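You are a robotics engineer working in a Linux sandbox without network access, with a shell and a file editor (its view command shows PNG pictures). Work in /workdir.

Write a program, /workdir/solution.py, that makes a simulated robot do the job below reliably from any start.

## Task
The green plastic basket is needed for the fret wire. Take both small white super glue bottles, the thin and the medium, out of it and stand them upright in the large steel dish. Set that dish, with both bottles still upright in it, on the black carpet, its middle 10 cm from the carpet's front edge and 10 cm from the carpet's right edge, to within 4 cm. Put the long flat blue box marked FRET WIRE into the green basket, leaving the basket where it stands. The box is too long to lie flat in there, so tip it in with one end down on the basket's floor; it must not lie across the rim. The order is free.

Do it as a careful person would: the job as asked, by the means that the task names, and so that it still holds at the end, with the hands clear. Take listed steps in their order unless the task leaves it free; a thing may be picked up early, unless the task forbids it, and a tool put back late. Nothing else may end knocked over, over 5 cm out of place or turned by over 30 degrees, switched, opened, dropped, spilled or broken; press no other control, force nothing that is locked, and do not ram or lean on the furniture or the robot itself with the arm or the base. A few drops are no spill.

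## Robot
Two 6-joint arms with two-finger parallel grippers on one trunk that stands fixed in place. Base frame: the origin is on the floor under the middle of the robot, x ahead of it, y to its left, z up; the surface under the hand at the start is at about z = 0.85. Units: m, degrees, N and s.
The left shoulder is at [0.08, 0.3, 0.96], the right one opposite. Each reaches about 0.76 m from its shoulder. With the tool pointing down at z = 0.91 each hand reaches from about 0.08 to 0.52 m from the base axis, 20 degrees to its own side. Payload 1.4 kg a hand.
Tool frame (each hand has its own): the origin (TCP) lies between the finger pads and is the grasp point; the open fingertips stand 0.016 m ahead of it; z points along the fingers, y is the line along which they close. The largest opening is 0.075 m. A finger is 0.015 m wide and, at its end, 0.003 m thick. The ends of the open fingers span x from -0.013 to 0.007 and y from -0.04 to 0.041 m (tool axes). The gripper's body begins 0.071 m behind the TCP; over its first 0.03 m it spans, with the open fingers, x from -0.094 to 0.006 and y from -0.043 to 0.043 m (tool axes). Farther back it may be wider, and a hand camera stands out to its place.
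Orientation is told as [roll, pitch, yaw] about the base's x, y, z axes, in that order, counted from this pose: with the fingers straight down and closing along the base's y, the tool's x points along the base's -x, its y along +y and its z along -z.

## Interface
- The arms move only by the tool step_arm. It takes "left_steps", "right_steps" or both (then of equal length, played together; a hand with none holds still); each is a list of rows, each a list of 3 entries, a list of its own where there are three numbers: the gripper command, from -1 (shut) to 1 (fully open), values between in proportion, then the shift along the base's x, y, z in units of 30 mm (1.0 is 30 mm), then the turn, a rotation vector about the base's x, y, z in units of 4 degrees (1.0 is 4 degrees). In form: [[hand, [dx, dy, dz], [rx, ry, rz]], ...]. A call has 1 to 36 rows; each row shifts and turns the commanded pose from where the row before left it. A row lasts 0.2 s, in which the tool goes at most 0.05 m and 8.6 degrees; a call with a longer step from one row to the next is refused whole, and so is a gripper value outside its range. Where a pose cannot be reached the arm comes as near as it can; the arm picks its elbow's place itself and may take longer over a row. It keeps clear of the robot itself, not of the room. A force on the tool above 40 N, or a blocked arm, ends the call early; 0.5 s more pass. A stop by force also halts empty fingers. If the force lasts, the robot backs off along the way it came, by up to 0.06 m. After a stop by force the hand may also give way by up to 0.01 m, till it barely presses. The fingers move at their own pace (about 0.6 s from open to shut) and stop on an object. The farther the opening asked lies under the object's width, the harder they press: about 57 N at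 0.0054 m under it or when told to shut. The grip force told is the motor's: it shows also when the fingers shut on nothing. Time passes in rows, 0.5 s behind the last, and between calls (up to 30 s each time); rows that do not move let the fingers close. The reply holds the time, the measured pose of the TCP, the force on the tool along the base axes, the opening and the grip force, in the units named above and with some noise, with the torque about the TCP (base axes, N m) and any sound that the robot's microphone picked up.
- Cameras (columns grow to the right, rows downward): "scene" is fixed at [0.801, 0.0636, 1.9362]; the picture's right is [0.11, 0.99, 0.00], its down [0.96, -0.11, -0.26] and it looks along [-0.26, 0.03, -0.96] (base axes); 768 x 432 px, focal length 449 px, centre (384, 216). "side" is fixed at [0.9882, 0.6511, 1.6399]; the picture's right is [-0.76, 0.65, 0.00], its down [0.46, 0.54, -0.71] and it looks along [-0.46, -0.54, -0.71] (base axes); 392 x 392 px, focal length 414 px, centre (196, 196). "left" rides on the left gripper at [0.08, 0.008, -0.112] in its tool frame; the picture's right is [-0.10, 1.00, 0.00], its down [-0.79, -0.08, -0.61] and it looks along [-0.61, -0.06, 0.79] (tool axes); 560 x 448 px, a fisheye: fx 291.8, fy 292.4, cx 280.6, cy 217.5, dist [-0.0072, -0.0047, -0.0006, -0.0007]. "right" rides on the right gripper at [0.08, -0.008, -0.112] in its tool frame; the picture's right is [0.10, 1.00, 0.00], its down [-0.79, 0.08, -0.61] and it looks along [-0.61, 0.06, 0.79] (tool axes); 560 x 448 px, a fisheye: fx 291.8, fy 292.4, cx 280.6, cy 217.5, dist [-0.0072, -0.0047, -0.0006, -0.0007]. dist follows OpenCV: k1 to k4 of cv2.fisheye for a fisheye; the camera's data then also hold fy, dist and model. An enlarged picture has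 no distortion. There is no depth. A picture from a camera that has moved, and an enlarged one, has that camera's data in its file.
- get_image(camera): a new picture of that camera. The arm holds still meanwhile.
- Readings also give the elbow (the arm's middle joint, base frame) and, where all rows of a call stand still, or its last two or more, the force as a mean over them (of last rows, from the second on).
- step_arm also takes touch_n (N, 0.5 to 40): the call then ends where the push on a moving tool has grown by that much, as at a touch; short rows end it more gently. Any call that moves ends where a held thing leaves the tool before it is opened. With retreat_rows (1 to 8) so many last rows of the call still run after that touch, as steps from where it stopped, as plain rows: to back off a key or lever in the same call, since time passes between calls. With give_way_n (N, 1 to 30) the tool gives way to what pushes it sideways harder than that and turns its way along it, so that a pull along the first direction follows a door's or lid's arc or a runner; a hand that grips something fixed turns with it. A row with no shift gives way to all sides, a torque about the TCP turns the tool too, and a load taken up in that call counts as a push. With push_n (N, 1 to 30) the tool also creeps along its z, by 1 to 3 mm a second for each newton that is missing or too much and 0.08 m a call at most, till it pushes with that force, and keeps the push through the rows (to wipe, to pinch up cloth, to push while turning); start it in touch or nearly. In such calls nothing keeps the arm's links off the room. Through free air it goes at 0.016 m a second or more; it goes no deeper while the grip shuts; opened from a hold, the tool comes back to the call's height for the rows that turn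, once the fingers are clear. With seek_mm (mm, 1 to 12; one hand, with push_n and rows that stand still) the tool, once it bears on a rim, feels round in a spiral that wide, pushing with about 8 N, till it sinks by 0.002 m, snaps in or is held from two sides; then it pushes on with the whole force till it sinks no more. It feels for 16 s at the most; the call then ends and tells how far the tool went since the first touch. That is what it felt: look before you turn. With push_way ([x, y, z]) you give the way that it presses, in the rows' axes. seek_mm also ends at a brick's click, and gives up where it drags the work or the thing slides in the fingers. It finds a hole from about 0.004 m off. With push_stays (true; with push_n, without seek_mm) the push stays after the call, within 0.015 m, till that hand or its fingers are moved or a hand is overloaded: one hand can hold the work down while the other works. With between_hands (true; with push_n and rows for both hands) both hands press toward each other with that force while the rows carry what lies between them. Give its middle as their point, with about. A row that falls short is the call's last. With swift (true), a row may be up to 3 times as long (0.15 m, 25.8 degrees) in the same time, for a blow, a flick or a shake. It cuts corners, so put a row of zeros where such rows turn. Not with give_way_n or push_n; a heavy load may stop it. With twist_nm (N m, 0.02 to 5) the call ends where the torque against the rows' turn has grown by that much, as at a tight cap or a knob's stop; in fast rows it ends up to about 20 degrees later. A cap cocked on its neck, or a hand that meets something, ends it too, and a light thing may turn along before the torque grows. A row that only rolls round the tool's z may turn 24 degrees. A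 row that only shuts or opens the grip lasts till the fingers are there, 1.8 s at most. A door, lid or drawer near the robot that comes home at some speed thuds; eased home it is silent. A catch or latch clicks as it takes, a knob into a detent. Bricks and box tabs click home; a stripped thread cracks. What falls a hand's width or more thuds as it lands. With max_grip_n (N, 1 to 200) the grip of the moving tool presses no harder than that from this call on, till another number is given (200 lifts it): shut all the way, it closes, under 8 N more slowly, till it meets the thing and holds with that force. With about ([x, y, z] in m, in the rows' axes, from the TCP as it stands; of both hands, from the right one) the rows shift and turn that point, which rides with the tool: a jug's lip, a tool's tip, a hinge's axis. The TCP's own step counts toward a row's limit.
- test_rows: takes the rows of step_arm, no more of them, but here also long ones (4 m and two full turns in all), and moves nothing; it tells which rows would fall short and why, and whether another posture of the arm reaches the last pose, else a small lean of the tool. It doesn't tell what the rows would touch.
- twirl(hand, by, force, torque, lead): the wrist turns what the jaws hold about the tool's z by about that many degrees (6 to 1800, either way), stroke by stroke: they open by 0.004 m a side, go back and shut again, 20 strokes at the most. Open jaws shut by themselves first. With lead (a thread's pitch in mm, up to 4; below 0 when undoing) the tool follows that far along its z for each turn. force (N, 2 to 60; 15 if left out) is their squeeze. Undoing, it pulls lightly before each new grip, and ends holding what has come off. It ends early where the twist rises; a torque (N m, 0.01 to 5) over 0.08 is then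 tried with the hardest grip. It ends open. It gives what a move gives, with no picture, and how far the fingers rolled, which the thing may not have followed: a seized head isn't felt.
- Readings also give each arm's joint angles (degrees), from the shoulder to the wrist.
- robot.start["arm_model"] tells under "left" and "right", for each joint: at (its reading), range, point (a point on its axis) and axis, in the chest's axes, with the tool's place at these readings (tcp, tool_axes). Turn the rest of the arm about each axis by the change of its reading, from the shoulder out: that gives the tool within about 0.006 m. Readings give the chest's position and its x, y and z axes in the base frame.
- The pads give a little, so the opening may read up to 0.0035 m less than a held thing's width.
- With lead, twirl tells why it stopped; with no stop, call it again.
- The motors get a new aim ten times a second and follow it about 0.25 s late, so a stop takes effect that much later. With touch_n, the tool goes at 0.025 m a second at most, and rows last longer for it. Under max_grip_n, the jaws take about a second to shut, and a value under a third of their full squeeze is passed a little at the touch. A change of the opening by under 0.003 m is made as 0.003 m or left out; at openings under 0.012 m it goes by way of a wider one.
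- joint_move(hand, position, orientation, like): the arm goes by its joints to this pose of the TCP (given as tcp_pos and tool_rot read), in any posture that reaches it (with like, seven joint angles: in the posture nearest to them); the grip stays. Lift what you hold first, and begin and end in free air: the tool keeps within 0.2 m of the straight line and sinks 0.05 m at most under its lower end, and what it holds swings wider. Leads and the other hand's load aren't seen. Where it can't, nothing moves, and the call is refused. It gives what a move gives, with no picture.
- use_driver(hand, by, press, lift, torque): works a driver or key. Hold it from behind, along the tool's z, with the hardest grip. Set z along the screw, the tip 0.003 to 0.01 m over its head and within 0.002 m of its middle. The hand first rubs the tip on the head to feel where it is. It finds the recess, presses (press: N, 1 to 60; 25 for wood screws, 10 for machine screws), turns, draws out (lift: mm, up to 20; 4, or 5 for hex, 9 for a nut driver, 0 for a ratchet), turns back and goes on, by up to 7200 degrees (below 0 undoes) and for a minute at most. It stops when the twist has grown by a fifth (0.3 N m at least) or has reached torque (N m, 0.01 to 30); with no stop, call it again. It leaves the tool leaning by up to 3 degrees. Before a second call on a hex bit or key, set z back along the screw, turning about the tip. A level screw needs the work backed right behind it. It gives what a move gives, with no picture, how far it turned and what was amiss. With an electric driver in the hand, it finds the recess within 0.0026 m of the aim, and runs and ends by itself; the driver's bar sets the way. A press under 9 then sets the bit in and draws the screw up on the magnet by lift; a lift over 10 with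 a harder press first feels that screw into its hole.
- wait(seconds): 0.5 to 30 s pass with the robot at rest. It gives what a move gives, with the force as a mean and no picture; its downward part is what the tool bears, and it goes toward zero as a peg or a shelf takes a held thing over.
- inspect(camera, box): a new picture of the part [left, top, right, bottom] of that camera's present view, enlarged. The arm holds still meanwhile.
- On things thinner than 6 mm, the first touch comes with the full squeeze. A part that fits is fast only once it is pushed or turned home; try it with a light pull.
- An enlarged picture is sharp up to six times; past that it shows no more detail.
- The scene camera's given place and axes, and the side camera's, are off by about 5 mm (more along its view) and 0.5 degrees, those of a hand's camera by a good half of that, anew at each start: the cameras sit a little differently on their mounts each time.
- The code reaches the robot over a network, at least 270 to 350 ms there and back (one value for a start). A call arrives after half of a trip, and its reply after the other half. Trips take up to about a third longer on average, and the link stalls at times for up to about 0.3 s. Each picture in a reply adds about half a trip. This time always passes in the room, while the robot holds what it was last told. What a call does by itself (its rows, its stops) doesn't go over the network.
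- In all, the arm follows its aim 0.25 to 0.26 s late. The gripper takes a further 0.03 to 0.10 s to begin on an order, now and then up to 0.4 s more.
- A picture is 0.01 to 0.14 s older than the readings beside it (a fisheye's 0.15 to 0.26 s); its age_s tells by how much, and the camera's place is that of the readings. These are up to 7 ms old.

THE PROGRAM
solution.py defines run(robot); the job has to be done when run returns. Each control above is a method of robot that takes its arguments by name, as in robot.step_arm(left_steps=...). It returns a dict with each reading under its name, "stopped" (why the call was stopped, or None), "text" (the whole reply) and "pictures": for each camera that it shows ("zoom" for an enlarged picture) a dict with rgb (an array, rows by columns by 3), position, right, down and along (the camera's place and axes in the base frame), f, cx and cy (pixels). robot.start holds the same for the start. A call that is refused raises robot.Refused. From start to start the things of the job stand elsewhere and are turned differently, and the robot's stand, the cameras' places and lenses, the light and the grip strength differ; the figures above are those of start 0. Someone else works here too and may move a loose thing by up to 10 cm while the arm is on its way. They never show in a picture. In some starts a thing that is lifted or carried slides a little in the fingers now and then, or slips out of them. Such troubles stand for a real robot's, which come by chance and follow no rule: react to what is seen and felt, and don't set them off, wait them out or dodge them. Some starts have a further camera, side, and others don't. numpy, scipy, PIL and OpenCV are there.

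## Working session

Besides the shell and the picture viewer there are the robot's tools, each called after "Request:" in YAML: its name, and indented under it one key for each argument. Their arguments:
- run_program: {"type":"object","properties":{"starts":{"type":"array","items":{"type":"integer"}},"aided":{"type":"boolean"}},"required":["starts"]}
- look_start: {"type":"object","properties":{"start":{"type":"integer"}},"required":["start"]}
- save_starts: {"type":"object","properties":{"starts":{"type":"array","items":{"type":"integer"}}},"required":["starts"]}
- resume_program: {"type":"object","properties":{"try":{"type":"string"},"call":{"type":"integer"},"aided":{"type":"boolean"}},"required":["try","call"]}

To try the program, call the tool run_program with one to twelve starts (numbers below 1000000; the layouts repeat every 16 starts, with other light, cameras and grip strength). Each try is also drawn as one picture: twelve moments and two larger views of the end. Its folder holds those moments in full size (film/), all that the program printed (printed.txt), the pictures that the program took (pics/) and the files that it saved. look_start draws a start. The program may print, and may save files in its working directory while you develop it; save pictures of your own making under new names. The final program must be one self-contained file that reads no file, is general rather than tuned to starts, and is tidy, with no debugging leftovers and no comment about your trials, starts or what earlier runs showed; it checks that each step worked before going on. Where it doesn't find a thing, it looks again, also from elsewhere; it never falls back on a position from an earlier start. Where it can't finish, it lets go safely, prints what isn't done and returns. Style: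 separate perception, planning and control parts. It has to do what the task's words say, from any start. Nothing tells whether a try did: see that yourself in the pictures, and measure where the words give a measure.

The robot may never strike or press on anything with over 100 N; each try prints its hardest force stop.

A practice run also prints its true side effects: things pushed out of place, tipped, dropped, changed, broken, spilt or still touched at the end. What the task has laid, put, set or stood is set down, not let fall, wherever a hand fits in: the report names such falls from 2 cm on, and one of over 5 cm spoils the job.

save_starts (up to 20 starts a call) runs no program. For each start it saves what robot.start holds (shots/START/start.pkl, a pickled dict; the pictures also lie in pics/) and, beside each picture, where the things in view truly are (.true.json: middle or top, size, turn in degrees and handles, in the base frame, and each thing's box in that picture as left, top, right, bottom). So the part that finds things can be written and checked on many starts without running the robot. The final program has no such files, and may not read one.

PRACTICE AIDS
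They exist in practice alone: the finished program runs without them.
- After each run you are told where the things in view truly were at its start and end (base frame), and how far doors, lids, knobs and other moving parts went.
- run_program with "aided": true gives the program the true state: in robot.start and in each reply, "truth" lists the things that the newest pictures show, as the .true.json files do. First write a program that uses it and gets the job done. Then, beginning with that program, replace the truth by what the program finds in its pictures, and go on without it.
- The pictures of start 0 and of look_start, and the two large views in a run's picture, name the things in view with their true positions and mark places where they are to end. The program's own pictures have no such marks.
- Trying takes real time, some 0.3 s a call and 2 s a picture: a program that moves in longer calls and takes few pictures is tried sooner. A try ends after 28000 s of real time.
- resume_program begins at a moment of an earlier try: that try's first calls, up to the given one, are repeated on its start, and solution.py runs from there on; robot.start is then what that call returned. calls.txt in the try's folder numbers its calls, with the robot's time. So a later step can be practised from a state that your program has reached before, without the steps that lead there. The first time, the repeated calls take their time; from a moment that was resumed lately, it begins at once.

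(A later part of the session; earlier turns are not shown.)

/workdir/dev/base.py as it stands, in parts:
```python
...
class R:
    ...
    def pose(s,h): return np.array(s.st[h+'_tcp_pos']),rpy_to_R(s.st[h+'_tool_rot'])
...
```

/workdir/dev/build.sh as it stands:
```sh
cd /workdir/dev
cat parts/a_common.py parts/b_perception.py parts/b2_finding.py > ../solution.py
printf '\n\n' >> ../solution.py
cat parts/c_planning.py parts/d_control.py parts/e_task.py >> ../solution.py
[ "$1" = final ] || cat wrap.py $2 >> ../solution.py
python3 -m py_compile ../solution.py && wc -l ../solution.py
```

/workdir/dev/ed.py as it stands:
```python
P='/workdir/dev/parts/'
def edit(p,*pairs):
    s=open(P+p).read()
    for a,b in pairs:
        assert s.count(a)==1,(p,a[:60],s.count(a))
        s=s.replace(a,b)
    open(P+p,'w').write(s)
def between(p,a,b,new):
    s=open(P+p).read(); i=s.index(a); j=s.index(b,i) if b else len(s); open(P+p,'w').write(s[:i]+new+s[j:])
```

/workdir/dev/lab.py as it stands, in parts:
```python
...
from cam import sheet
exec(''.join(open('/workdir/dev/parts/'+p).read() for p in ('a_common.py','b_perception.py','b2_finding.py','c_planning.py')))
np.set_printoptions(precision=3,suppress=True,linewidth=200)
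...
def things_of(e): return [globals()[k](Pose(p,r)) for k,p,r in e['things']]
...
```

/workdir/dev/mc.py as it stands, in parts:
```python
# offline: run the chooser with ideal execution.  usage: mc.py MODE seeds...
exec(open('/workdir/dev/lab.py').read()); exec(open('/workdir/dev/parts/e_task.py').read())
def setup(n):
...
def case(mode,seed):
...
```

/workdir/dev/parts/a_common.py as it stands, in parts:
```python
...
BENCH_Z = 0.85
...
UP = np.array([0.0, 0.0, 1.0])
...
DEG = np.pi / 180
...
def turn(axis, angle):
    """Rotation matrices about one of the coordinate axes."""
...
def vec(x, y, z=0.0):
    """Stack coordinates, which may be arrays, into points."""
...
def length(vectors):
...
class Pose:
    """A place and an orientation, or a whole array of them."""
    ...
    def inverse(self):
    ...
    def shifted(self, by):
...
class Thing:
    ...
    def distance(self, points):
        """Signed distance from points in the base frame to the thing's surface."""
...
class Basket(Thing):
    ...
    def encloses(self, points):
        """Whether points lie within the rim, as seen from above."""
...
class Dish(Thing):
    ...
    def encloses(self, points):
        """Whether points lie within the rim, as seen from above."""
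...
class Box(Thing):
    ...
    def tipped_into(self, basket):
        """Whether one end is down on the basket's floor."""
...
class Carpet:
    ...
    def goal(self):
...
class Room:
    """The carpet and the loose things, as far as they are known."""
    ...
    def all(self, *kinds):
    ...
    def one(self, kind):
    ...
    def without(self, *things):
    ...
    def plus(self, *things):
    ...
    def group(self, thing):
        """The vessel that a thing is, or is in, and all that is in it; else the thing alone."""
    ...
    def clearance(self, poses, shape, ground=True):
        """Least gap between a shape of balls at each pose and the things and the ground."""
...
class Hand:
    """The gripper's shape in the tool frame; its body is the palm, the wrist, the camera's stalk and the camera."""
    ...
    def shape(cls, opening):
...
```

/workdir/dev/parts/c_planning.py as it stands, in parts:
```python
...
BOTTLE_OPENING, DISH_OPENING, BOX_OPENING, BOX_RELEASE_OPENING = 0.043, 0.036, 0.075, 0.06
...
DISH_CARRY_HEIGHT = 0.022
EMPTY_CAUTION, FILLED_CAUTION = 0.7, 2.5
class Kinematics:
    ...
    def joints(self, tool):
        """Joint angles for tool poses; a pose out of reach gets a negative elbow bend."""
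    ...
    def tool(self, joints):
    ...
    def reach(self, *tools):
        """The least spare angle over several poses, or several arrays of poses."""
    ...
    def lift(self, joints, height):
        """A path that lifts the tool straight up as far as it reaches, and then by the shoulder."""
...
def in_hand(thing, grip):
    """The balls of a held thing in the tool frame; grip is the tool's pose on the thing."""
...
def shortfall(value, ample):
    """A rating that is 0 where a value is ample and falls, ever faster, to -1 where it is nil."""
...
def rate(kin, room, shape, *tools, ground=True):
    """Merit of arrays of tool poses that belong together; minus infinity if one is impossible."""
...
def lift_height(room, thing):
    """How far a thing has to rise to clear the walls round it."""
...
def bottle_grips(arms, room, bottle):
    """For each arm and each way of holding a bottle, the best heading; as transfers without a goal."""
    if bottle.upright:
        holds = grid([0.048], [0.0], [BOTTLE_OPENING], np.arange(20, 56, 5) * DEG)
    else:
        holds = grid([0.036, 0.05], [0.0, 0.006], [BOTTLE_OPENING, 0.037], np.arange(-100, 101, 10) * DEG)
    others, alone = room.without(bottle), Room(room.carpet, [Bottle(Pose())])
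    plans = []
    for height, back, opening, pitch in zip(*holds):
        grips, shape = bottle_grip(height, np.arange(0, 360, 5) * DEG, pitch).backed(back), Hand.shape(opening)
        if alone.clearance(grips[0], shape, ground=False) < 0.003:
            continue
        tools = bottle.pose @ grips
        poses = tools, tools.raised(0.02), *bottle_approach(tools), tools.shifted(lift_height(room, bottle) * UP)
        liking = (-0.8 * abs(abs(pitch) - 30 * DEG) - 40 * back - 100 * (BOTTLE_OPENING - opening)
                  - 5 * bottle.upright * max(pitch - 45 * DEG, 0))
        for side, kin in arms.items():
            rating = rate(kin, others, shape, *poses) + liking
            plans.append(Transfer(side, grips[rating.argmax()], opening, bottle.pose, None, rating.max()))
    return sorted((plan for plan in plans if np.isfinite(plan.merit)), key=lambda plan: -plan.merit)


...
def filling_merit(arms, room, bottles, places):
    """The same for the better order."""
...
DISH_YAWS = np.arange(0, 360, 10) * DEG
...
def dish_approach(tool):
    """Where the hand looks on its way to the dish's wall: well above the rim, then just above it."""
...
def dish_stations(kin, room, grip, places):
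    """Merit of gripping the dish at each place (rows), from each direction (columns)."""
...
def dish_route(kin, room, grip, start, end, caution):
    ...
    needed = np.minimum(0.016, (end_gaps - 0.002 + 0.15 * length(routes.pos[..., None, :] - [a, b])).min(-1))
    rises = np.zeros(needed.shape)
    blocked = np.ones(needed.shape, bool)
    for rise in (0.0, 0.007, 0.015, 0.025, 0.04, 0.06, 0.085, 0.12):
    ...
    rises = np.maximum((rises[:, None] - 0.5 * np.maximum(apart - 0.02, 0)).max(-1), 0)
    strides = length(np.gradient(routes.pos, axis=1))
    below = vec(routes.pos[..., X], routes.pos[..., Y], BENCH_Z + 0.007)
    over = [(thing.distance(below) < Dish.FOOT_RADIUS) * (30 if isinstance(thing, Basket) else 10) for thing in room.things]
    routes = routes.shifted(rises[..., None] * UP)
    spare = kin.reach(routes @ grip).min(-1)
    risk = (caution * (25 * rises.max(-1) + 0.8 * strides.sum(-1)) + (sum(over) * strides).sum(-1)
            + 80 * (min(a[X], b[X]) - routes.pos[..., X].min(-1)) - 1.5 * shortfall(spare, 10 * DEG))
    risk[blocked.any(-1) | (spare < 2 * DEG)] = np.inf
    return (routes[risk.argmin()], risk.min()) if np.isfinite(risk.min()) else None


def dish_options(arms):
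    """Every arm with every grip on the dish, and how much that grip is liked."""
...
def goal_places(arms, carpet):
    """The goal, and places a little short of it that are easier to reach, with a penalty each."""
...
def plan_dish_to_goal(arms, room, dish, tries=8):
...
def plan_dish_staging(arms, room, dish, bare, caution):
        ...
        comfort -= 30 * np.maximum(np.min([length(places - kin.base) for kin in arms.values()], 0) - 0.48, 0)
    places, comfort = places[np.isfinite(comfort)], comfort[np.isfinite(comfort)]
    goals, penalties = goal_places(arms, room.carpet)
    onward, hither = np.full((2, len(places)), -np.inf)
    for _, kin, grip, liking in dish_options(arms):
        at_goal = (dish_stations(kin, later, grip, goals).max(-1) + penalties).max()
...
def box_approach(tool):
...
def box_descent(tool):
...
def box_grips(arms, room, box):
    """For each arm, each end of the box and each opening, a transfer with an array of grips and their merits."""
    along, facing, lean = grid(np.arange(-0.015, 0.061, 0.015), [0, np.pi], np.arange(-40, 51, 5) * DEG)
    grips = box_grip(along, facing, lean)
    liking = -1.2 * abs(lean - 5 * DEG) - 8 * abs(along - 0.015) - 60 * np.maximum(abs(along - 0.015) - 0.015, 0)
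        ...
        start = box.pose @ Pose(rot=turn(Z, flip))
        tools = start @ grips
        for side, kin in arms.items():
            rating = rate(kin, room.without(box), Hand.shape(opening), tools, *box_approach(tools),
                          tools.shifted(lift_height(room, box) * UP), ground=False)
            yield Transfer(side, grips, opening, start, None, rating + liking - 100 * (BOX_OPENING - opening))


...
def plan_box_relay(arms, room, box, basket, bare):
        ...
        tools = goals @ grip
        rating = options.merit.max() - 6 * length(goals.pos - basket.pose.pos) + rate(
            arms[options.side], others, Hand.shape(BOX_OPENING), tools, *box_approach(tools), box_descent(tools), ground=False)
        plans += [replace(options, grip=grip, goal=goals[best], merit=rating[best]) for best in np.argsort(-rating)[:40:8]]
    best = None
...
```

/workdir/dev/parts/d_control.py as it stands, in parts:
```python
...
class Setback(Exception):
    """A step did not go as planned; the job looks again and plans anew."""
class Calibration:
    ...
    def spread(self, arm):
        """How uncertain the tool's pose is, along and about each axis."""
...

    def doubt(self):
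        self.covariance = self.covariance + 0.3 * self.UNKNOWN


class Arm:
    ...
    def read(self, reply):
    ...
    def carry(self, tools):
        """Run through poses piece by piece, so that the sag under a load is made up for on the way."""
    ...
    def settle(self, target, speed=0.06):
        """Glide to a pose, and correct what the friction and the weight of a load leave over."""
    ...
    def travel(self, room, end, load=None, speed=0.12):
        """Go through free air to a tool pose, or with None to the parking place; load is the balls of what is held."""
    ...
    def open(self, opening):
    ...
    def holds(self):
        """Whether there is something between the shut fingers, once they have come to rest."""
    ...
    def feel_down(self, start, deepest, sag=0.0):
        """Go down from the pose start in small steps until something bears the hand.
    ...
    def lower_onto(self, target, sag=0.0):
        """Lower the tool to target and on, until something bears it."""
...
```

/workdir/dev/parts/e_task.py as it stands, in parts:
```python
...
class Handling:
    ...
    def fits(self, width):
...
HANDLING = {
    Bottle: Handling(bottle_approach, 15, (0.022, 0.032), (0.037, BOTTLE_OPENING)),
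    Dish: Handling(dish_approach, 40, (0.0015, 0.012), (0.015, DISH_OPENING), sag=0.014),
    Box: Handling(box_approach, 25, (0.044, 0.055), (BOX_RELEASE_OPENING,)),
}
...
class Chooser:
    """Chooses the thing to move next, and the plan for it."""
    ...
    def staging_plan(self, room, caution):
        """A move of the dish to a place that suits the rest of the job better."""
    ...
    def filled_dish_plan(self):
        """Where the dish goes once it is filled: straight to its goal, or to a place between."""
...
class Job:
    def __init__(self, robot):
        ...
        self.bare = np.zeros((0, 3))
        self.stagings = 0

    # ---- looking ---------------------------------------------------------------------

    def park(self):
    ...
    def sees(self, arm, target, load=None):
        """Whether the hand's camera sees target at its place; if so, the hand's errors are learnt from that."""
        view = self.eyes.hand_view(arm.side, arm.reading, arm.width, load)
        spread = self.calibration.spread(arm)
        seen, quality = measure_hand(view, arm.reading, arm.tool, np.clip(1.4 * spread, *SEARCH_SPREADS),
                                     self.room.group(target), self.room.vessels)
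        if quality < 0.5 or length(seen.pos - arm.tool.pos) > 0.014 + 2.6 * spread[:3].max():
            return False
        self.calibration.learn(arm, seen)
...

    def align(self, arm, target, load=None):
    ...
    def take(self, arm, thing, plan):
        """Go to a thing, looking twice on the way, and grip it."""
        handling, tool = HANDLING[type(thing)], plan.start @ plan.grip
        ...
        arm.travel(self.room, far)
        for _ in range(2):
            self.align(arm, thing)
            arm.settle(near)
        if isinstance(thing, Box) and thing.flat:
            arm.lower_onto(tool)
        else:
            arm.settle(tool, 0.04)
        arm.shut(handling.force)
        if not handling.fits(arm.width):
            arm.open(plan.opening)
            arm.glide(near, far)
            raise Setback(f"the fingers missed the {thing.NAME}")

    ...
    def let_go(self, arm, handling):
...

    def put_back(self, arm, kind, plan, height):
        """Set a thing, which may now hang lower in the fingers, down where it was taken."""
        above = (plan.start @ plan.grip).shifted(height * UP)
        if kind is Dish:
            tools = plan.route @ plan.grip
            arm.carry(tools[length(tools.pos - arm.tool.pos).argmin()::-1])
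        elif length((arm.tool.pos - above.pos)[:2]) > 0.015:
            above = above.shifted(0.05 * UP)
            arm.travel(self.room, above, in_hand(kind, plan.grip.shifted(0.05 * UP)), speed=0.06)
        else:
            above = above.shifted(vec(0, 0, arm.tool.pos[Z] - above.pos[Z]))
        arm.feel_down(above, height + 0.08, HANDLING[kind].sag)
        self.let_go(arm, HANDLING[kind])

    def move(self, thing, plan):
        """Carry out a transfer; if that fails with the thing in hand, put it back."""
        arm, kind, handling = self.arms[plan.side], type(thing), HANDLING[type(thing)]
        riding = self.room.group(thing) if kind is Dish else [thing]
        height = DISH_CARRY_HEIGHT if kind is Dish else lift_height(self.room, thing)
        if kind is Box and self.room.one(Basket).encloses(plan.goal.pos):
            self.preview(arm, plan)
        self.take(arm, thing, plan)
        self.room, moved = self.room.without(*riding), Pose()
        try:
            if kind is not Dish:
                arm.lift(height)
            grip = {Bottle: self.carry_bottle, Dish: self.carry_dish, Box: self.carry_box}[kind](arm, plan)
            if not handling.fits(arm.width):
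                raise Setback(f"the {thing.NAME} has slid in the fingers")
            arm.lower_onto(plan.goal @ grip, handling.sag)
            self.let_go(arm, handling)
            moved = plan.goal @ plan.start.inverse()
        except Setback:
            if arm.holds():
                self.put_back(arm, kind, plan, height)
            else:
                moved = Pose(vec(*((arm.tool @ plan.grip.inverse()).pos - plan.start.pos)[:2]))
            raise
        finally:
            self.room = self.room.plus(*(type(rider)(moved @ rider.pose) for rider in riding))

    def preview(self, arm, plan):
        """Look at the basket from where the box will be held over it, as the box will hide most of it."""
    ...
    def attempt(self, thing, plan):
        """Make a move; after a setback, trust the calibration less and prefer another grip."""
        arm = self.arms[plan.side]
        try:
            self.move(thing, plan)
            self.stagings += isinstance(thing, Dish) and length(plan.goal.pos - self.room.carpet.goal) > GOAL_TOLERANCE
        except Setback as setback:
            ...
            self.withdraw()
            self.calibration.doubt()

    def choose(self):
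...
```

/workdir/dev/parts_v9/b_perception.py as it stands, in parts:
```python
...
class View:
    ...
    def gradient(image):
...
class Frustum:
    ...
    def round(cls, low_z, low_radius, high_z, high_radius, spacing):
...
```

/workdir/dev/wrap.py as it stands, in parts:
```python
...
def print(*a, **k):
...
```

```bash
cd /workdir && cat > dev/moves.py <<'EOF'
import sys,glob,re,numpy as np
# print, from steps.txt, each time a thing's true place changes while no hand holds anything
for d in sorted(glob.glob('/workdir/runs/'+sys.argv[1])):
    last={}; pw={'l':1,'r':1}
    for l in open(d+'/steps.txt'):
        head,tr=l.split('#'); h=head.split(); out=[]
        for m in re.finditer(r'(\w+) \[([-\d.e]+) ([-\d.e]+) ([-\d.e]+)\] y(-?\d+) t(\d+)',tr):
            n=m[1]; p=np.array([float(m[i]) for i in (2,3,4,5,6)])
            if n in last and (np.linalg.norm(p[:3]-last[n][:3])>float(sys.argv[2]) or abs(p[4]-last[n][4])>12) and (n=='used' or 'take' in h[2] or 'park' in h[2] or 'let_go' in h[2] or 'withdraw' in h[2] or 'preview' in h[2]): out.append('%s d%s yaw%+d t%d'%(n,((p[:3]-last[n][:3])*1000).round().astype(int),p[3]-last[n][3],p[4]))
            last[n]=p
        if out: print(d.split('_')[-1],h[0],h[1],h[2].replace('_slipping<',''),' | '.join(out))
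EOF
python3 dev/moves.py '014*' 0.006
```

```text
start0 13 l settle<take stee d[ 5 76  0] yaw-1 t0
start0 34 l shut<take stee d[6 5 1] yaw+8 t2
start0 150 l shut<take medi d[17 -3  2] yaw-67 t2
start0 238 l open<let_go fret d[ 0  4 -5] yaw+3 t31
start10 96 r shut<take medi d[ 3 -6  1] yaw-10 t2
start10 121 r let_go<move thin d[5 6 0] yaw-1 t0
start10 195 l open<let_go fret d[ 0  2 -6] yaw+0 t31
start10 196 l let_go<move fret d[ 0  6 -2] yaw+0 t29
start13 286 l let_go<move fret d[ 0  6 -2] yaw+0 t30
start18 10 r travel<take stee d[-61  19   0] yaw+9 t0
start18 55 r settle<take medi d[16  1  2] yaw+0 t30
start18 56 r settle<take medi d[-13  -1  -2] yaw+0 t46
start18 62 r settle<take thin d[6 3 0] yaw+1 t0 | medi d[8 3 0] yaw+2 t48 | used d[7 3 0] yaw+1 t0
start18 174 r shut<take used d[  2 -12   5] yaw-13 t5
start18 175 r lift<move used d[-3 -1 76] yaw+0 t5
start18 176 r travel<carry_bottle used d[ -22 -207   35] yaw+200 t54
start18 177 r travel<carry_bottle used d[ 10 -20 -19] yaw-26 t56
start18 180 r travel<put_back used d[ 35 206  48] yaw-190 t5
start18 181 r travel<put_back used d[-19  24  -2] yaw+16 t8
start18 182 r feel_down<put_back used d[ -2   0 -16] yaw+0 t8
start18 193 r feel_down<put_back used d[-1 -1 -7] yaw+0 t7
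start18 218 r open<let_go thin d[ 23  10 -14] yaw+200 t90 | used d[ 0 -1 -7] yaw+0 t0
start18 235 l shut<take thin d[-11   2  -1] yaw-159 t90 | used d[14  4  4] yaw+6 t5
start18 236 l open<take thin d[40 -1 -1] yaw+188 t90
start18 237 l take<move thin d[10  0  0] yaw+0 t90
start18 281 r settle<take thin d[ 6 -2  0] yaw-357 t90 | used d[ 8 -4  0] yaw+3 t0
start18 313 l shut<take medi d[-8 -7  2] yaw-21 t3
start18 365 l travel<carry_box used d[8 0 0] yaw-1 t0
start3 36 l settle<take stee d[51 15  0] yaw+1 t0
start3 38 l lift<withdraw stee d[44 13  0] yaw-1 t0
start8 13 l settle<take stee d[-51  10   0] yaw+0 t0
start8 55 l carry<carry_dish used d[-4  6  0] yaw+1 t0
start8 73 r shut<take stee d[ 5 -6  2] yaw-8 t3
start8 148 r shut<take thin d[3 7 0] yaw+180 t90
start8 271 l open<let_go fret d[ 1  2 -6] yaw-2 t29
```

```bash
cd /workdir && awk '$1>=168 && $1<=184' runs/014_start13/steps.txt | sed 's/_slipping<//; s/| fret.*//; s/thin.*stee/stee/' | cut -c1-220; grep -E 'PLAN|SURVEY' runs/014_start13/debug.txt | cut -c1-170 | head -14; awk '$1>=172 && $1<=176' runs/014_start18/steps.txt | sed 's/_slipping<//; s/#.*//' ; cat runs/01[134]*/debug.txt | grep width | awk '{print $2}' | sort | uniq -c | awk '{printf "%s:%s ",$2,$1}'
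```

```text
168 r settle<take 2 t406 [ 0.413 -0.125  0.902] w0.0372 F [ 4. -1. -3.]  # stee [0.485 -0.153 0.871] y-158 t0 
169 r shut<take 2 t410 [ 0.413 -0.125  0.902] w0.0043 F [ 1. -1.  1.]  # stee [0.486 -0.153 0.871] y-157 t0 
170 r settle<carry_dish 7 t412 [ 0.4   -0.13   0.911] w0.0043 F [ 1.  0. -6.]  # stee [0.469 -0.157 0.874] y-157 t5 
171 r settle<carry_dish 6 t414 [ 0.401 -0.127  0.915] w0.0043 F [-1. -0. -7.]  # stee [0.471 -0.155 0.878] y-157 t5 
172 r settle<carry_dish 5 t416 [ 0.406 -0.127  0.919] w0.0043 F [-0.  0. -6.]  # stee [0.475 -0.154 0.883] y-157 t4 
173 r settle<carry_dish 4 t418 [ 0.41  -0.125  0.925] w0.0043 F [ 2.  1. -6.]  # stee [0.48 -0.151 0.89] y-157 t2 
174 r carry<carry_dish 8 t420 [ 0.474 -0.111  0.923] w0.0043 F [-8. -1. -5.]  # stee [0.544 -0.135 0.89] y-156 t1 
175 r carry<carry_dish 8 t422 [ 0.529 -0.085  0.924] w0.0043 F [-4. -2. -4.]  # stee [0.6 -0.111 0.89] y-157 t1 
176 r carry<carry_dish 8 t425 [ 0.577 -0.047  0.924] w0.0043 F [-10.  -4.  -4.]  # stee [0.648 -0.075 0.889] y-157 t1 
177 r carry<carry_dish 8 t427 [ 0.614 -0.001  0.925] w0.0043 F [-8. -5. -5.]  # stee [0.686 -0.029 0.889] y-157 t2 
178 r carry<carry_dish 8 t430 [0.647 0.051 0.917] w0.0043 F [-8. -4. -5.] stopped in row 8 (right hand): the arm was blocked; the commanded pose # stee [0.713 0.021 0.878] y-157 t2 
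179 r holds<move 5 t432 [0.646 0.051 0.917] w0.0043 F [-11.  -6.  -6.]  # stee [0.712 0.02 0.878] y-157 t2 
180 r carry<put_back 8 t435 [ 0.608 -0.003  0.924] w0.0037 F [11.  5. -2.]  # stee [0.681 -0.025 0.891] y-159 t5 
181 r carry<put_back 7 t437 [ 0.57  -0.048  0.928] w0.0034 F [ 7.  4. -4.]  # stee [0.639 -0.071 0.887] y-159 t4 
182 r carry<put_back 7 t439 [ 0.526 -0.082  0.934] w0.0034 F [ 5.  1. -7.]  # stee [0.597 -0.107 0.894] y-159 t3 
183 r carry<put_back 7 t442 [ 0.474 -0.11   0.934] w0.0034 F [ 2.  2. -4.]  # stee [0.545 -0.134 0.896] y-159 t3 
184 r carry<put_back 8 t444 [ 0.414 -0.126  0.937] w0.0034 F [ 7.  1. -4.]  # stee [0.486 -0.152 0.9] y-159 t2 
SURVEY call 8 bas[0.51  0.029] dis[ 0.536 -0.231] box[0.56  0.212] bot[0.51  0.059] bot[ 0.51  -0.002] goal [0.738 0.03 ]
PLAN dish left merit -10.17 open 0.036 tilt 53 [-48.  62.  33.  37.  25.  46.] -> [0.552 0.44  0.85 ] t0 [ 33.  39.  72.  28. -37. -10.] top 0.992 cpu 29
SURVEY call 31 bas[0.51  0.029] dis[ 0.645 -0.002] box[0.56  0.212] bot[0.51  0.059] bot[ 0.51  -0.002] goal [0.738 0.03 ]
PLAN dish right merit -10.29 open 0.036 tilt 44 [ 20.  54.  42.  40.   1. -28.] -> [ 0.48 -0.16  0.85] t0 [  5.  12. 110.  16.  12. -17.] top 0.872 cpu 56
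SURVEY call 77 bas[0.51  0.029] dis[ 0.495 -0.159] box[0.561 0.212] bot[0.51  0.059] bot[ 0.51  -0.002] goal [0.738 0.03 ]
PLAN bottle right merit -2.66 open 0.043 tilt 45 [40. 36. 69. 26. -2. -7.] -> [ 0.509 -0.134  0.864] t0 [20. 14. 98. 19.  6.  2.]  cpu 61
SURVEY call 97 bas[0.51  0.029] dis[ 0.495 -0.159] box[0.56  0.212] bot[0.509 0.062] bot[ 0.51  -0.002] goal [0.738 0.03 ]
PLAN bottle right merit -2.12 open 0.043 tilt 35 [29. 43. 50. 58. 29. 44.] -> [ 0.5   -0.131  0.864] t0 [ 28.  26.  75.  51. -25. -50.]  cpu 67
SURVEY call 128 bas[0.51  0.029] dis[ 0.495 -0.159] box[0.561 0.212] bot[0.509 0.062] bot[ 0.502 -0.129] goal [0.738 0.03 ]
PLAN bottle right merit -0.94 open 0.043 tilt 40 [35. 45. 50. 46. 26. 27.] -> [ 0.48  -0.184  0.864] t0 [ 7. 17. 90. 44. 35. 47.]  cpu 73
SURVEY call 160 bas[0.51  0.029] dis[ 0.495 -0.159] box[0.56  0.212] bot[ 0.502 -0.129] bot[ 0.487 -0.186] goal [0.738 0.03 ]
PLAN dish right merit -3.49 open 0.036 tilt 53 [ 18.   1. 126.  -0.  30.  45.] -> [0.725 0.023 0.856] t0 [28. 64. 27. 34. 22. 38.] top 0.878 cpu 78
SURVEY call 206 bas[0.51  0.029] dis[ 0.503 -0.156] box[0.561 0.212] bot[ 0.51  -0.126] bot[ 0.492 -0.182] goal [0.738 0.03 ]
PLAN dish right merit -3.50 open 0.036 tilt 53 [  8.   8. 115.  23.  49.  74.] -> [0.725 0.023 0.856] t0 [28. 64. 27. 34. 22. 37.] top 0.878 cpu 83
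172 r settle<take 2 t571 [ 0.484 -0.017  0.902] w0.0426 F [-2. -0. -2.]  
173 r settle<take 2 t572 [ 0.484 -0.015  0.906] w0.0426 F [-1. -0. -2.]  
174 r shut<take 2 t578 [ 0.483 -0.014  0.906] w0.0307 F [ 3.  1. -1.]  
175 r lift<move 7 t581 [ 0.481 -0.015  0.982] w0.0307 F [-10.  -7.  -6.]  
176 r travel<carry_bottle 36 t589 [ 0.528 -0.239  1.026] w0.0304 F [-10.   2.  -6.]  
0.0024:2 0.0025:4 0.0026:2 0.0027:2 0.0029:1 0.003:1 0.0032:2 0.0035:1 0.0038:2 0.004:1 0.0043:2 0.0046:3 0.0047:3 0.0048:2 0.005:1 0.0052:1 0.0054:1 0.027:5 0.0271:2 0.0272:4 0.0273:1 0.0274:10 0.0275:1 0.0277:2 0.0278:11 0.0279:3 0.0281:3 0.0282:1 0.0307:1 0.0483:1 0.0487:1 0.0488:3 0.0489:1 0.049:6 0.0494:1 0.0498:1 
```

```bash
cd /workdir && cat > dev/t14.py <<'EOF'
__name__='x'; exec(open('/workdir/dev/mc.py').read())
run,k=sys.argv[1],int(sys.argv[2]); L=pickle.load(open(f'/workdir/runs/{run}/log.pkl','rb')); e=[e for e in L if e['tag']=='room'][k]
T=things_of(e); room=Room(T[-1],T[:-1]); K=setup(int(run.split('start')[1])%16)[0]; bare=e['bare']; d=room.one(Dish); B=room.all(Bottle)
f=plan_dish
def plan_dish(arms,room,dish,places,bonus,caution,tries=8):
    r=f(arms,room,dish,places,bonus,caution,tries)
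    if len(places)==1: print('  ->',places[0][:2],'bonus %.2f'%bonus[0],None if r is None else '%s %.2f top %.3f'%(r.side,r.merit,r.route.pos[:,2].max()))
    return r
c=Chooser(K,room,bare,0); p=plan_dish_to_goal(K,room.without(*B),d); print('direct',p and (p.side,p.merit,p.route.pos[:,2].max(),p.goal.pos),'filling',filling_merit(K,room,B,d.pose.pos[None]))
print('two hops'); c.filled_dish_plan(); print('staging'); c.staging_plan(room,EMPTY_CAUTION)
EOF
python3 dev/t14.py 014_start13 0 > /tmp/a.txt & python3 dev/t14.py 014_start18 0 > /tmp/b.txt; wait; paste <(cut -c1-100 /tmp/a.txt) <(cut -c1-100 /tmp/b.txt) | tr -s ' '
```

```text
direct ('right', np.float64(-9.477217347389171), np.float64(0.878), array([0.72 , 0.021, 0.856])) fi	direct ('left', np.float64(-5.747060611681659), np.float64(0.938), array([0.719, 0.128, 0.856])) fil
two hops	two hops
 -> [ 0.552 -0.16 ] bonus -9.35 right -9.80 top 0.872	 -> [0.504 0.152] bonus -1.51 right -13.59 top 0.957
 -> [ 0.504 -0.16 ] bonus -9.44 right -9.90 top 0.872	 -> [0.696 0.128] bonus -0.87 left -6.60 top 0.938
 -> [ 0.456 -0.16 ] bonus -9.55 right -10.07 top 0.872	 -> [ 0.456 -0.208] bonus -7.54 right -7.97 top 0.872
 -> [ 0.48 -0.208] bonus -9.54 right -9.96 top 0.872	 -> [0.696 0.176] bonus -0.94 left -6.76 top 0.938
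 -> [ 0.48 -0.256] bonus -8.92 right -9.35 top 0.872	 -> [ 0.456 -0.256] bonus -6.73 right -7.18 top 0.872
 -> [0.72 0.128] bonus -3.62 left -9.52 top 0.938	 -> [0.696 0.296] bonus -1.18 left -7.26 top 0.938
 -> [0.744 0.248] bonus -3.74 left -9.89 top 0.938	 -> [0.696 0.224] bonus -1.03 left -6.95 top 0.938
 -> [0.744 0.296] bonus -3.84 left -10.08 top 0.938	 -> [0.696 0.344] bonus -1.34 left -7.51 top 0.938
 -> [0.72 0.08] bonus -3.50 left -14.12 top 0.938	 -> [0.696 0.392] bonus -1.44 left -7.69 top 0.938
 -> [0.744 0.344] bonus -3.94 left -10.33 top 0.938	 -> [0.744 0.176] bonus -1.13 left -7.04 top 0.938
 -> [0.72 0.2 ] bonus -3.80 left -9.82 top 0.938	 -> [0.696 0.44 ] bonus -1.53 left -7.97 top 0.938
 -> [0.552 0.392] bonus -4.17 left -10.67 top 0.932	 -> [0.744 0.224] bonus -1.22 left -7.21 top 0.938
 -> [0.504 0.392] bonus -4.25 left -10.86 top 0.932	 -> [0.744 0.272] bonus -1.30 left -7.40 top 0.938
 -> [0.456 0.368] bonus -4.35 left -13.42 top 0.957	 -> [0.528 0.2 ] bonus -1.39 right -5.99 top 0.912
 -> [0.552 0.44 ] bonus -4.23 left -11.64 top 0.932	 -> [ 0.432 -0.304] bonus -6.09 right -6.64 top 0.872
 -> [0.504 0.44 ] bonus -4.35 left -11.04 top 0.932	 -> [0.744 0.32 ] bonus -1.40 left -7.59 top 0.938
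staging	staging
 -> [ 0.456 -0.16 ] bonus -12.55 right -12.91 top 0.872	 -> [ 0.456 -0.208] bonus -9.38 right -9.71 top 0.872
 -> [0.552 0.392] bonus -6.35 left -10.74 top 0.992	 -> [ 0.456 -0.256] bonus -8.57 right -8.91 top 0.872
 -> [0.504 0.392] bonus -6.43 left -10.66 top 0.992	 -> [ 0.432 -0.304] bonus -7.93 right -8.29 top 0.872
 -> [0.456 0.368] bonus -6.53 left -11.22 top 0.992	 -> [0.504 0.152] bonus -4.01 right -22.17 top 0.957
 -> [0.552 0.44 ] bonus -6.41 left -10.17 top 0.992	 -> [ 0.576 -0.184] bonus -8.42 right -8.75 top 0.872
 -> [0.504 0.44 ] bonus -6.52 left -10.72 top 0.992	 -> [0.528 0.2 ] bonus -3.90 right -6.71 top 0.957
 -> [0.456 0.416] bonus -6.57 left -12.60 top 0.992	 -> [0.528 0.416] bonus -4.11 left -8.84 top 0.957
 -> [0.552 0.488] bonus -6.55 left -11.51 top 0.992	 -> [0.528 0.464] bonus -4.19 left -7.82 top 0.957
 -> [ 0.504 -0.16 ] bonus -12.82 right -13.17 top 0.872	 -> [0.48 0.44] bonus -4.21 left -8.43 top 0.992
 -> [0.504 0.488] bonus -6.61 left -10.54 top 0.992	 -> [0.528 0.512] bonus -4.28 left -7.92 top 0.957
 -> [0.456 0.464] bonus -6.63 left -12.29 top 0.957	 -> [0.48 0.488] bonus -4.29 left -8.89 top 0.992
 -> [0.528 0.536] bonus -6.66 left -11.76 top 0.992	 -> [0.432 0.464] bonus -4.31 left -8.94 top 0.992
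 -> [0.456 0.512] bonus -6.77 left -12.30 top 0.957	 -> [0.528 0.56 ] bonus -4.37 left -8.86 top 0.957
 -> [0.48 0.56] bonus -6.81 left -11.96 top 0.992	 -> [0.48 0.536] bonus -4.37 left -8.98 top 0.992
 -> [0.504 0.608] bonus -6.86 left -11.77 top 0.992	 -> [0.432 0.512] bonus -4.39 left -9.79 top 0.957
 -> [0.456 0.608] bonus -6.91 left -12.02 top 0.992	 -> [0.48 0.584] bonus -4.46 left -8.07 top 0.957
```

```bash
cd /workdir && cat > dev/t15.py <<'EOF'
exec(open('/workdir/dev/t14.py').read().split('f=plan_dish')[0])
places,pen=goal_places(K,room.carpet); away=room.without(d,*B)
for side,kin,grip,liking in dish_options(K):
    r=dish_stations(kin,away,grip,places)+pen[:,None]
    if np.isfinite(r).any():
        i,j=np.unravel_index(r.argmax(),r.shape); t=Pose(places[i],turn(Z,DISH_YAWS[j]))@grip
        print(side,'tilt %.0f'%np.degrees(liking/-1.5+15*DEG),'r %.1f pen %.1f lik %.1f'%(r.max(),pen[i],liking),'yaw',j*10,np.degrees(kin.joints(t)).round(),'spare %.0f'%np.degrees(kin.reach(t,*dish_approach(t),t.shifted(.03*UP))),'gap %.3f'%away.clearance(t,Hand.shape(DISH_OPENING)), 'own %.3f'%Room(room.carpet,[Dish(Pose(places[i]))]).clearance(t,Hand.shape(DISH_OPENING)))
g=dish_route
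def dish_route(kin,room,grip,start,end,caution):
    r=g(kin,room,grip,start,end,caution); print('route',np.degrees([start.yaw,end.yaw]).round(),end.pos,r and r[1]); return r
plan_dish_to_goal(K,room.without(*B),d)
print(np.degrees(K['right'].limits).round().T)
EOF
python3 dev/t15.py 014_start13 0
```

```text
left tilt 45 r -3.3 pen -2.4 lik -0.8 yaw 200 [-23.  62.  28.  45. -20. -47.] spare 7 gap 0.013 own 0.012
left tilt 50 r -2.3 pen -0.9 lik -0.9 yaw 210 [-25.  63.  29.  36. -15. -37.] spare 10 gap 0.008 own 0.012
left tilt 55 r -5.8 pen -1.6 lik -1.0 yaw 210 [-25.  60.  38.  26. -18. -36.] spare 21 gap 0.001 own 0.008
right tilt 55 r -3.9 pen -1.6 lik -1.0 yaw 160 [26. 67. 24. 35. 25. 41.] spare 4 gap 0.008 own 0.008
route [-170. -150.] [0.724 0.035 0.856] 12.984220180261032
route [160. 160.] [0.72  0.021 0.856] 0.8158456205142115
[[-148.  -88.   12.  -74.  -88. -118.]
 [ 173.  118.  161.  102.   88.  118.]]
```

```bash
cd /workdir && cat > /tmp/e.py <<'EOF'
exec(open('/workdir/dev/ed.py').read())
edit('c_planning.py',
('''    below = vec(routes.pos[..., X], routes.pos[..., Y], BENCH_Z + 0.007)
    over = [(thing.distance(below) < Dish.FOOT_RADIUS) * (30 if isinstance(thing, Basket) else 10) for thing in room.things]
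''',''),
('''    strides = length(np.gradient(routes.pos, axis=1))
''','''    risk = overflight(room, routes.pos) + caution * 0.8 * length(np.diff(routes.pos, axis=1)).sum(-1)
'''),
('''    risk = (caution * (25 * rises.max(-1) + 0.8 * strides.sum(-1)) + (sum(over) * strides).sum(-1)
            + 80 * (min(a[X], b[X]) - routes.pos[..., X].min(-1)) - 1.5 * shortfall(spare, 10 * DEG))
''','''    frontward = min(a[X], b[X]) - routes.pos[..., X].min(-1)
    risk += caution * 25 * rises.max(-1) + 80 * frontward - 1.5 * shortfall(spare, 10 * DEG)
'''),
('''def dish_route(kin''','''def overflight(room, ways):
    """The risk of carrying the dish over other things, along each of several ways."""
    below, strides = vec(ways[..., X], ways[..., Y], BENCH_Z + 0.007), length(np.gradient(ways, axis=1))
    return sum((30 if isinstance(thing, Basket) else 10) * (thing.distance(below) < Dish.FOOT_RADIUS) * strides
               for thing in room.things).sum(-1) if room.things else np.zeros(len(ways))


def dish_route(kin'''),
('''    plans = []
    while np.isfinite(promise).any() and len(plans) < 16:''','''    for end in (dish.pose.pos, room.carpet.goal):
        promise -= 0.5 * overflight(later, np.linspace(places, end, 20, axis=1))
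    plans = []
    while np.isfinite(promise).any() and len(plans) < 14:'''),
('''    places, comfort = places[np.isfinite(comfort)], comfort[np.isfinite(comfort)]
''','''    places, comfort = places[np.isfinite(comfort)], comfort[np.isfinite(comfort)]
    if not len(places):
        return None
'''),
)
edit('d_control.py',
('''    def doubt(self):
        self.covariance = self.covariance + 0.3 * self.UNKNOWN
''','''    def doubt(self, earlier):
        """Forget what was learnt since an earlier state, and trust that one less."""
        self.values, self.covariance = earlier.values, earlier.covariance + 0.3 * self.UNKNOWN
'''))
edit('e_task.py',
('15, (0.022, 0.032)','15, (0.022, 0.0295)'),('40, (0.0015, 0.012)','40, (0.0015, 0.008)'),('25, (0.044, 0.055)','25, (0.045, 0.0512)'),
('''        self.stagings = 0

''','''        self.stagings = 0
        self.setbacks_in_a_row = 0

'''),
('''        """Whether the hand's camera sees target at its place; if so, the hand's errors are learnt from that."""
''','''        """Whether the hand's camera sees target at its place; if so, the hand's errors are learnt from that.

        A greater offset than the hand's errors explain means that the target has been moved.
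        """
'''),
('''        if quality < 0.5 or length(seen.pos - arm.tool.pos) > 0.014 + 2.6 * spread[:3].max():
''','''        explained = min(0.008 + 2.6 * spread[:3].max(), 0.03 + 0.007 * self.setbacks_in_a_row)
        if quality < 0.5 or length(seen.pos - arm.tool.pos) > explained:
'''),
('''        """Go to a thing, looking twice on the way, and grip it."""''','''        """Go to a thing, looking at it on the way until nothing is left to correct, and grip it."""'''),
('''        for _ in range(2):
            self.align(arm, thing)
            arm.settle(near)
''','''        self.align(arm, thing)
        arm.settle(near)
        for _ in range(3):
            believed = arm.tool
            self.align(arm, thing)
            steady = length(arm.tool.pos - believed.pos) < 0.004
            arm.settle(near)
            if steady:
                break
'''),
('''        arm = self.arms[plan.side]
        try:
            self.move(thing, plan)
''','''        arm, earlier = self.arms[plan.side], copy(self.calibration)
        try:
            self.move(thing, plan)
            self.setbacks_in_a_row = 0
'''),
('''            self.calibration.doubt()
''','''            self.calibration.doubt(earlier)
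            self.setbacks_in_a_row += 1
'''))
between('e_task.py','    def put_back(self','    def preview(self','''    def put_back(self, arm, kind, plan, height):
        """Set down a thing, which may now hang lower in the fingers, where it was taken; the dish may stay near its goal."""
        above = (plan.start @ plan.grip).shifted(height * UP)
        if kind is Dish:
            tools = plan.route @ plan.grip
            apart = length((tools.pos - arm.tool.pos)[:, :2])
            if apart[-1] < 0.03:
                above = arm.tool
            else:
                arm.carry(tools[apart.argmin()::-1])
        elif length((arm.tool.pos - above.pos)[:2]) > 0.015:
            above = above.shifted(0.05 * UP)
            arm.travel(self.room, above, in_hand(kind, plan.grip.shifted(0.05 * UP)), speed=0.06)
        else:
            above = above.shifted(vec(0, 0, arm.tool.pos[Z] - above.pos[Z]))
        arm.feel_down(above, height + 0.08, HANDLING[kind].sag)

    def move(self, thing, plan):
        """Carry out a transfer; if that fails with the thing in hand, put it back."""
        arm, kind, handling = self.arms[plan.side], type(thing), HANDLING[type(thing)]
        riding = self.room.group(thing) if kind is Dish else [thing]
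        height = DISH_CARRY_HEIGHT if kind is Dish else lift_height(self.room, thing)
        if kind is Box and self.room.one(Basket).encloses(plan.goal.pos):
            self.preview(arm, plan)
        self.take(arm, thing, plan)
        self.room, moved = self.room.without(*riding), Pose()
        try:
            if kind is not Dish:
                arm.lift(height)
            grip = {Bottle: self.carry_bottle, Dish: self.carry_dish, Box: self.carry_box}[kind](arm, plan)
            if not handling.fits(arm.width):
                raise Setback(f"the {thing.NAME} has slid in the fingers")
            arm.lower_onto(plan.goal @ grip, handling.sag)
            moved = plan.goal @ plan.start.inverse()
            self.let_go(arm, handling)
        except Setback:
            held = arm.holds()
            if held:
                self.put_back(arm, kind, plan, height)
            moved = Pose(vec(*((arm.tool @ plan.grip.inverse()).pos - plan.start.pos)[:2]))
            if held:
                self.let_go(arm, handling)
            raise
        finally:
            self.room = self.room.plus(*(type(rider)(moved @ rider.pose) for rider in riding))

''')
EOF
python3 /tmp/e.py; python3 dev/t14.py 014_start18 0 | cut -c1-100 | head -17 > /tmp/a.txt & python3 dev/mc.py box 1 2 3 4 5 6 7 8 9 10 11 12 2>&1 | cut -c1-200; wait; cat /tmp/a.txt
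```

```text
box 1 STUCK 
box 2 STUCK 
box 3 OK boxL>(0.42 0.27) -2.9 | boxL -0.3
box 4 OK boxL -0.6
box 5 OK boxR -2.3
box 6 OK boxR -0.6
box 7 OK boxL>(0.42 -0.19) -4.8 | boxR -0.4
box 8 OK boxL -0.8
box 9 OK boxL -0.3
box 10 OK boxR -0.3
box 11 OK boxR>(0.44 -0.09) -6.4 | boxR -0.5
box 12 OK boxR>(0.52 -0.21) -4.6 | boxR -0.5
direct ('left', np.float64(-5.718444820037789), np.float64(0.938), array([0.719, 0.128, 0.856])) fil
two hops
  -> [ 0.576 -0.184] bonus -6.56 right -6.99 top 0.872
  -> [0.72  0.104] bonus -1.06 left -6.73 top 0.938
  -> [0.744 0.176] bonus -1.12 left -7.00 top 0.938
  -> [0.744 0.224] bonus -1.21 left -7.17 top 0.938
  -> [ 0.48  -0.256] bonus -5.83 right -6.23 top 0.872
  -> [0.696 0.152] bonus -0.89 left -6.63 top 0.938
  -> [ 0.432 -0.28 ] bonus -5.97 right -6.48 top 0.872
  -> [0.696 0.2  ] bonus -0.98 left -6.81 top 0.938
  -> [0.744 0.272] bonus -1.29 left -7.35 top 0.938
  -> [ 0.432 -0.232] bonus -6.87 right -7.34 top 0.872
  -> [0.744 0.32 ] bonus -1.39 left -7.54 top 0.938
  -> [0.696 0.248] bonus -1.07 left -7.00 top 0.938
  -> [ 0.672 -0.064] bonus -8.17 right -9.32 top 0.872
  -> [0.744 0.368] bonus -1.50 left -7.81 top 0.938
staging
```

```bash
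cd /workdir && cat > dev/t16.py <<'EOF'
__name__='x'; exec(open('/workdir/dev/mc.py').read())
for seed in map(int,sys.argv[1:]):
    K,room,bare,st=case('box',seed); b=room.one(Box); print(seed,'box',b.pose.pos,'yaw %.0f tilt %.0f'%(np.degrees(b.pose.yaw),np.degrees(np.arccos(b.pose.rot[2,2]))),'basket',room.one(Basket).xy,'dish',room.one(Dish).xy,b.tipped_into(room.one(Basket)),[round(o.merit.max(),1) for o in box_grips(K,room,b)])
EOF
python3 dev/t16.py 1 2; (timeout 500 python3 dev/mc.py basket 1 2 3 4 5 6 7 8 > /tmp/a.txt 2>&1 & timeout 500 python3 dev/mc.py box $(seq 13 40) > /tmp/b.txt 2>&1; wait); cut -c1-190 /tmp/a.txt; grep -v 'OK box. -[0-9.]*$' /tmp/b.txt
```

```text
1 box [ 0.563 -0.136  0.896] yaw 123 tilt 35 basket [ 0.502 -0.038] dish [0.73 0.18] False [np.float64(-inf), np.float64(-inf), np.float64(-inf), np.float64(-inf), np.float64(-inf), np.float64(-inf), np.float64(-inf), np.float64(-inf)]
2 box [0.578 0.063 0.901] yaw 169 tilt 34 basket [ 0.502 -0.011] dish [0.73 0.13] False [np.float64(-inf), np.float64(-inf), np.float64(-inf), np.float64(-inf), np.float64(-inf), np.float64(-inf), np.float64(-inf), np.float64(-inf)]
basket 1 OK disR>(0.52 0.20) -6.4 top82 over0 41s | botR -2.4 | botR -9.2 | disL -1.3 top28 over0 | boxL -0.7
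basket 2 OK disL>(0.49 0.44) -5.6 top107 over0 45s | botL -0.7 | botL -9.7 | disL -1.8 top28 over0 | boxL -0.6
basket 3 OK disR>(0.42 -0.09) -2.4 top22 over0 | botL -0.7 | botL -5.0 | disL -1.2 top28 over0 | boxL -0.7
basket 4 OK disR>(0.49 -0.14) -5.1 top22 over0 | botL -3.6 | botR -4.7 | disL -1.2 top28 over0 | boxL -0.5
basket 5 OK disL>(0.42 -0.02) -2.7 top22 over0 32s | botL -1.2 | botL -1.3 | disL -1.1 top28 over0 | boxL -0.6
basket 6 OK disR>(0.42 -0.09) -2.8 top22 over0 | botL -1.3 | botR -1.5 | disL -1.1 top28 over0 | boxL -0.3
basket 7 OK disR>(0.47 -0.21) -1.8 top22 over0 | botR -0.1 | botR>(0.44 -0.34 lie) -15.5 | botR -3.3 | disR -1.5 top28 over0 | boxL -0.4
basket 8 OK disL>(0.47 -0.09) -3.1 top22 over0 25s | botL -0.3 | botL -9.8 | disL -2.4 top35 over0 | boxL -0.7
box 14 STUCK 
box 16 STUCK 
box 18 STUCK 
box 21 OK boxL>(0.42 0.32) -5.4 | boxL -0.6
box 28 OK boxR>(0.47 -0.28) -3.1 | boxR -0.5
box 30 STUCK 
box 32 STUCK 
box 33 OK boxL>(0.49 0.13) -5.2 | boxL -0.7
box 34 OK boxL>(0.49 0.15) -24.5 | boxL -0.6
box 35 OK boxL>(0.44 0.27) -22.9 | boxL -0.4
box 36 OK boxR>(0.44 -0.07) -2.3 | boxR -0.6
box 37 STUCK 
```

```bash
cd /workdir && cat > /tmp/e.py <<'EOF'
exec(open('/workdir/dev/ed.py').read())
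edit('c_planning.py',
('''[0, np.pi], np.arange(-40, 51, 5) * DEG)
    grips = box_grip''','''[0, np.pi], np.arange(-75, 76, 5) * DEG)
    grips = box_grip'''),
('''        tools = start @ grips
        for side, kin in arms.items():
''','''        tools = start @ grips
        gap = room.clearance(tools, Hand.BODY)
        comfort = liking - 100 * (BOX_OPENING - opening) + np.where(gap > 0.003, 3 * shortfall(gap, 0.015), -np.inf)
        for side, kin in arms.items():
'''),
('rating + liking - 100 * (BOX_OPENING - opening))','rating + comfort)'),
('''        rating = options.merit.max() - 6 * length(goals.pos - basket.pose.pos) + rate(
            arms[options.side], others, Hand.shape(BOX_OPENING), tools, *box_approach(tools), box_descent(tools), ground=False)
''','''        rating = rate(arms[options.side], others, Hand.shape(BOX_OPENING), tools, *box_approach(tools),
                      box_descent(tools), ground=False)
        rating += options.merit.max() - 6 * length(goals.pos - basket.pose.pos)
        rating[others.clearance(tools, Hand.BODY) < 0.003] = -np.inf
'''))
EOF
python3 /tmp/e.py; python3 dev/mc.py box 1 2 14 16 > /tmp/a.txt & python3 dev/mc.py box 18 30 32 37 34 35 > /tmp/b.txt; wait; cat /tmp/a.txt /tmp/b.txt; python3 dev/t16.py 1 2 14 16 18 30 32 37 | sed 's/np.float64//g'
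```

```text
box 1 STUCK 
box 2 STUCK 
box 14 STUCK 
box 16 STUCK 
box 18 STUCK 
box 30 STUCK 
box 32 OK boxL -6.6
box 37 OK boxL -4.6
box 34 STUCK 
box 35 OK boxL>(0.44 0.27) -23.7 | boxL -0.4
1 box [ 0.563 -0.136  0.896] yaw 123 tilt 35 basket [ 0.502 -0.038] dish [0.73 0.18] False [(-inf), (-inf), (-inf), (-inf), (-inf), (-inf), (-inf), (-inf)]
2 box [0.578 0.063 0.901] yaw 169 tilt 34 basket [ 0.502 -0.011] dish [0.73 0.13] False [(-3.1), (-inf), (-4.2), (-inf), (-3.1), (-inf), (-4.2), (-inf)]
14 box [ 0.582 -0.049  0.907] yaw 103 tilt 45 basket [ 0.502 -0.107] dish [0.73 0.18] False [(-inf), (-inf), (-inf), (-inf), (-inf), (-inf), (-inf), (-inf)]
16 box [0.522 0.202 0.899] yaw -95 tilt 38 basket [0.502 0.11 ] dish [0.73 0.18] False [(-inf), (-inf), (-inf), (-inf), (-inf), (-inf), (-inf), (-inf)]
18 box [0.604 0.106 0.85 ] yaw 92 tilt 0 basket [ 0.502 -0.011] dish [0.73 0.13] False [(-inf), (-inf), (-inf), (-inf), (-inf), (-inf), (-inf), (-inf)]
30 box [ 0.581 -0.028  0.904] yaw -115 tilt 42 basket [ 0.502 -0.107] dish [0.73 0.18] False [(-inf), (-inf), (-inf), (-inf), (-inf), (-inf), (-inf), (-inf)]
32 box [0.603 0.093 0.887] yaw 120 tilt 28 basket [0.502 0.11 ] dish [0.73 0.18] False [(-12.4), (-inf), (-6.1), (-inf), (-12.4), (-inf), (-6.1), (-inf)]
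37 box [0.503 0.057 0.894] yaw -150 tilt 34 basket [0.452 0.156] dish [0.68 0.23] False [(-3.9), (-3.4), (-4.4), (-3.9), (-14.4), (-14.1), (-8.4), (-8.4)]
```

```bash
cd /workdir && sh dev/build.sh final && awk 'length>120{print FILENAME": "FNR": "length}' dev/parts/* | tr '\n' ';'; echo; python3 - <<'EOF'
import ast,re,collections
s=open('/workdir/solution.py').read(); t=ast.parse(s)
names=collections.Counter(re.findall(r'[A-Za-z_]\w*',s))
defs=set()
for n in ast.walk(t):
    if isinstance(n,(ast.FunctionDef,ast.ClassDef)): defs.add(n.name)
    if isinstance(n,ast.Name) and isinstance(n.ctx,ast.Store): defs.add(n.id)
    if isinstance(n,ast.Attribute) and isinstance(n.ctx,ast.Store): defs.add(n.attr)
    if isinstance(n,ast.arg): defs.add(n.arg)
print([d for d in defs if names[d]<2])
for n in ast.walk(t):
    if isinstance(n,ast.FunctionDef):
        used={x.id for x in ast.walk(n) if isinstance(x,ast.Name) and isinstance(x.ctx,ast.Load)}
        un=[a.arg for a in n.args.args if a.arg not in used and a.arg not in('self','cls')]+[x.id for x in ast.walk(n) if isinstance(x,ast.Name) and isinstance(x.ctx,ast.Store) and x.id not in used and x.id!='_']
        if un: print(n.name,un)
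EOF
awk 'length>120' dev/parts/*
```

```text
2023 ../solution.py
dev/parts/b_perception.py: 170: 123;dev/parts/c_planning.py: 252: 128;dev/parts/c_planning.py: 319: 130;dev/parts/c_planning.py: 548: 123;dev/parts/d_control.py: 35: 121;dev/parts/d_control.py: 165: 122;dev/parts/e_task.py: 74: 123;dev/parts/e_task.py: 237: 125;
['__getitem__', 'CORNER', '__matmul__']
basket_spots ['room']
dish_spots ['room']
box_spots ['room']
        return np.concatenate(points, -2), np.concatenate(strokes, -2), np.concatenate(sense, -1), np.concatenate(seen, -1)
            merits[index] = 2 * shortfall(standing.clearance(line(tool, *dish_approach(tool)[::-1]), shape, False).min(), 0.028)
    crowded, alone = ([plan.merit for plan in bottle_grips(arms, scene, bottle)] + [-40] for scene in (room, room.without(other)))
        plans += [replace(options, grip=grip, goal=goals[best], merit=rating[best]) for best in np.argsort(-rating)[:40:8]]
        return 1e5 * np.column_stack([arm.tool.nudge_to(kin.tool(arm.joints)) for kin in changed]) @ self.parts(arm.side)
        path = free_path(self.kin, room, shape, self.joints, self.nominal.parked if end is None else self.joints_for(end))
        return plan_dish_staging(self.arms, room, self.dish, self.bare, caution) if self.stagings < MOST_STAGINGS else None
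        """Set down a thing, which may now hang lower in the fingers, where it was taken; the dish may stay near its goal."""
```

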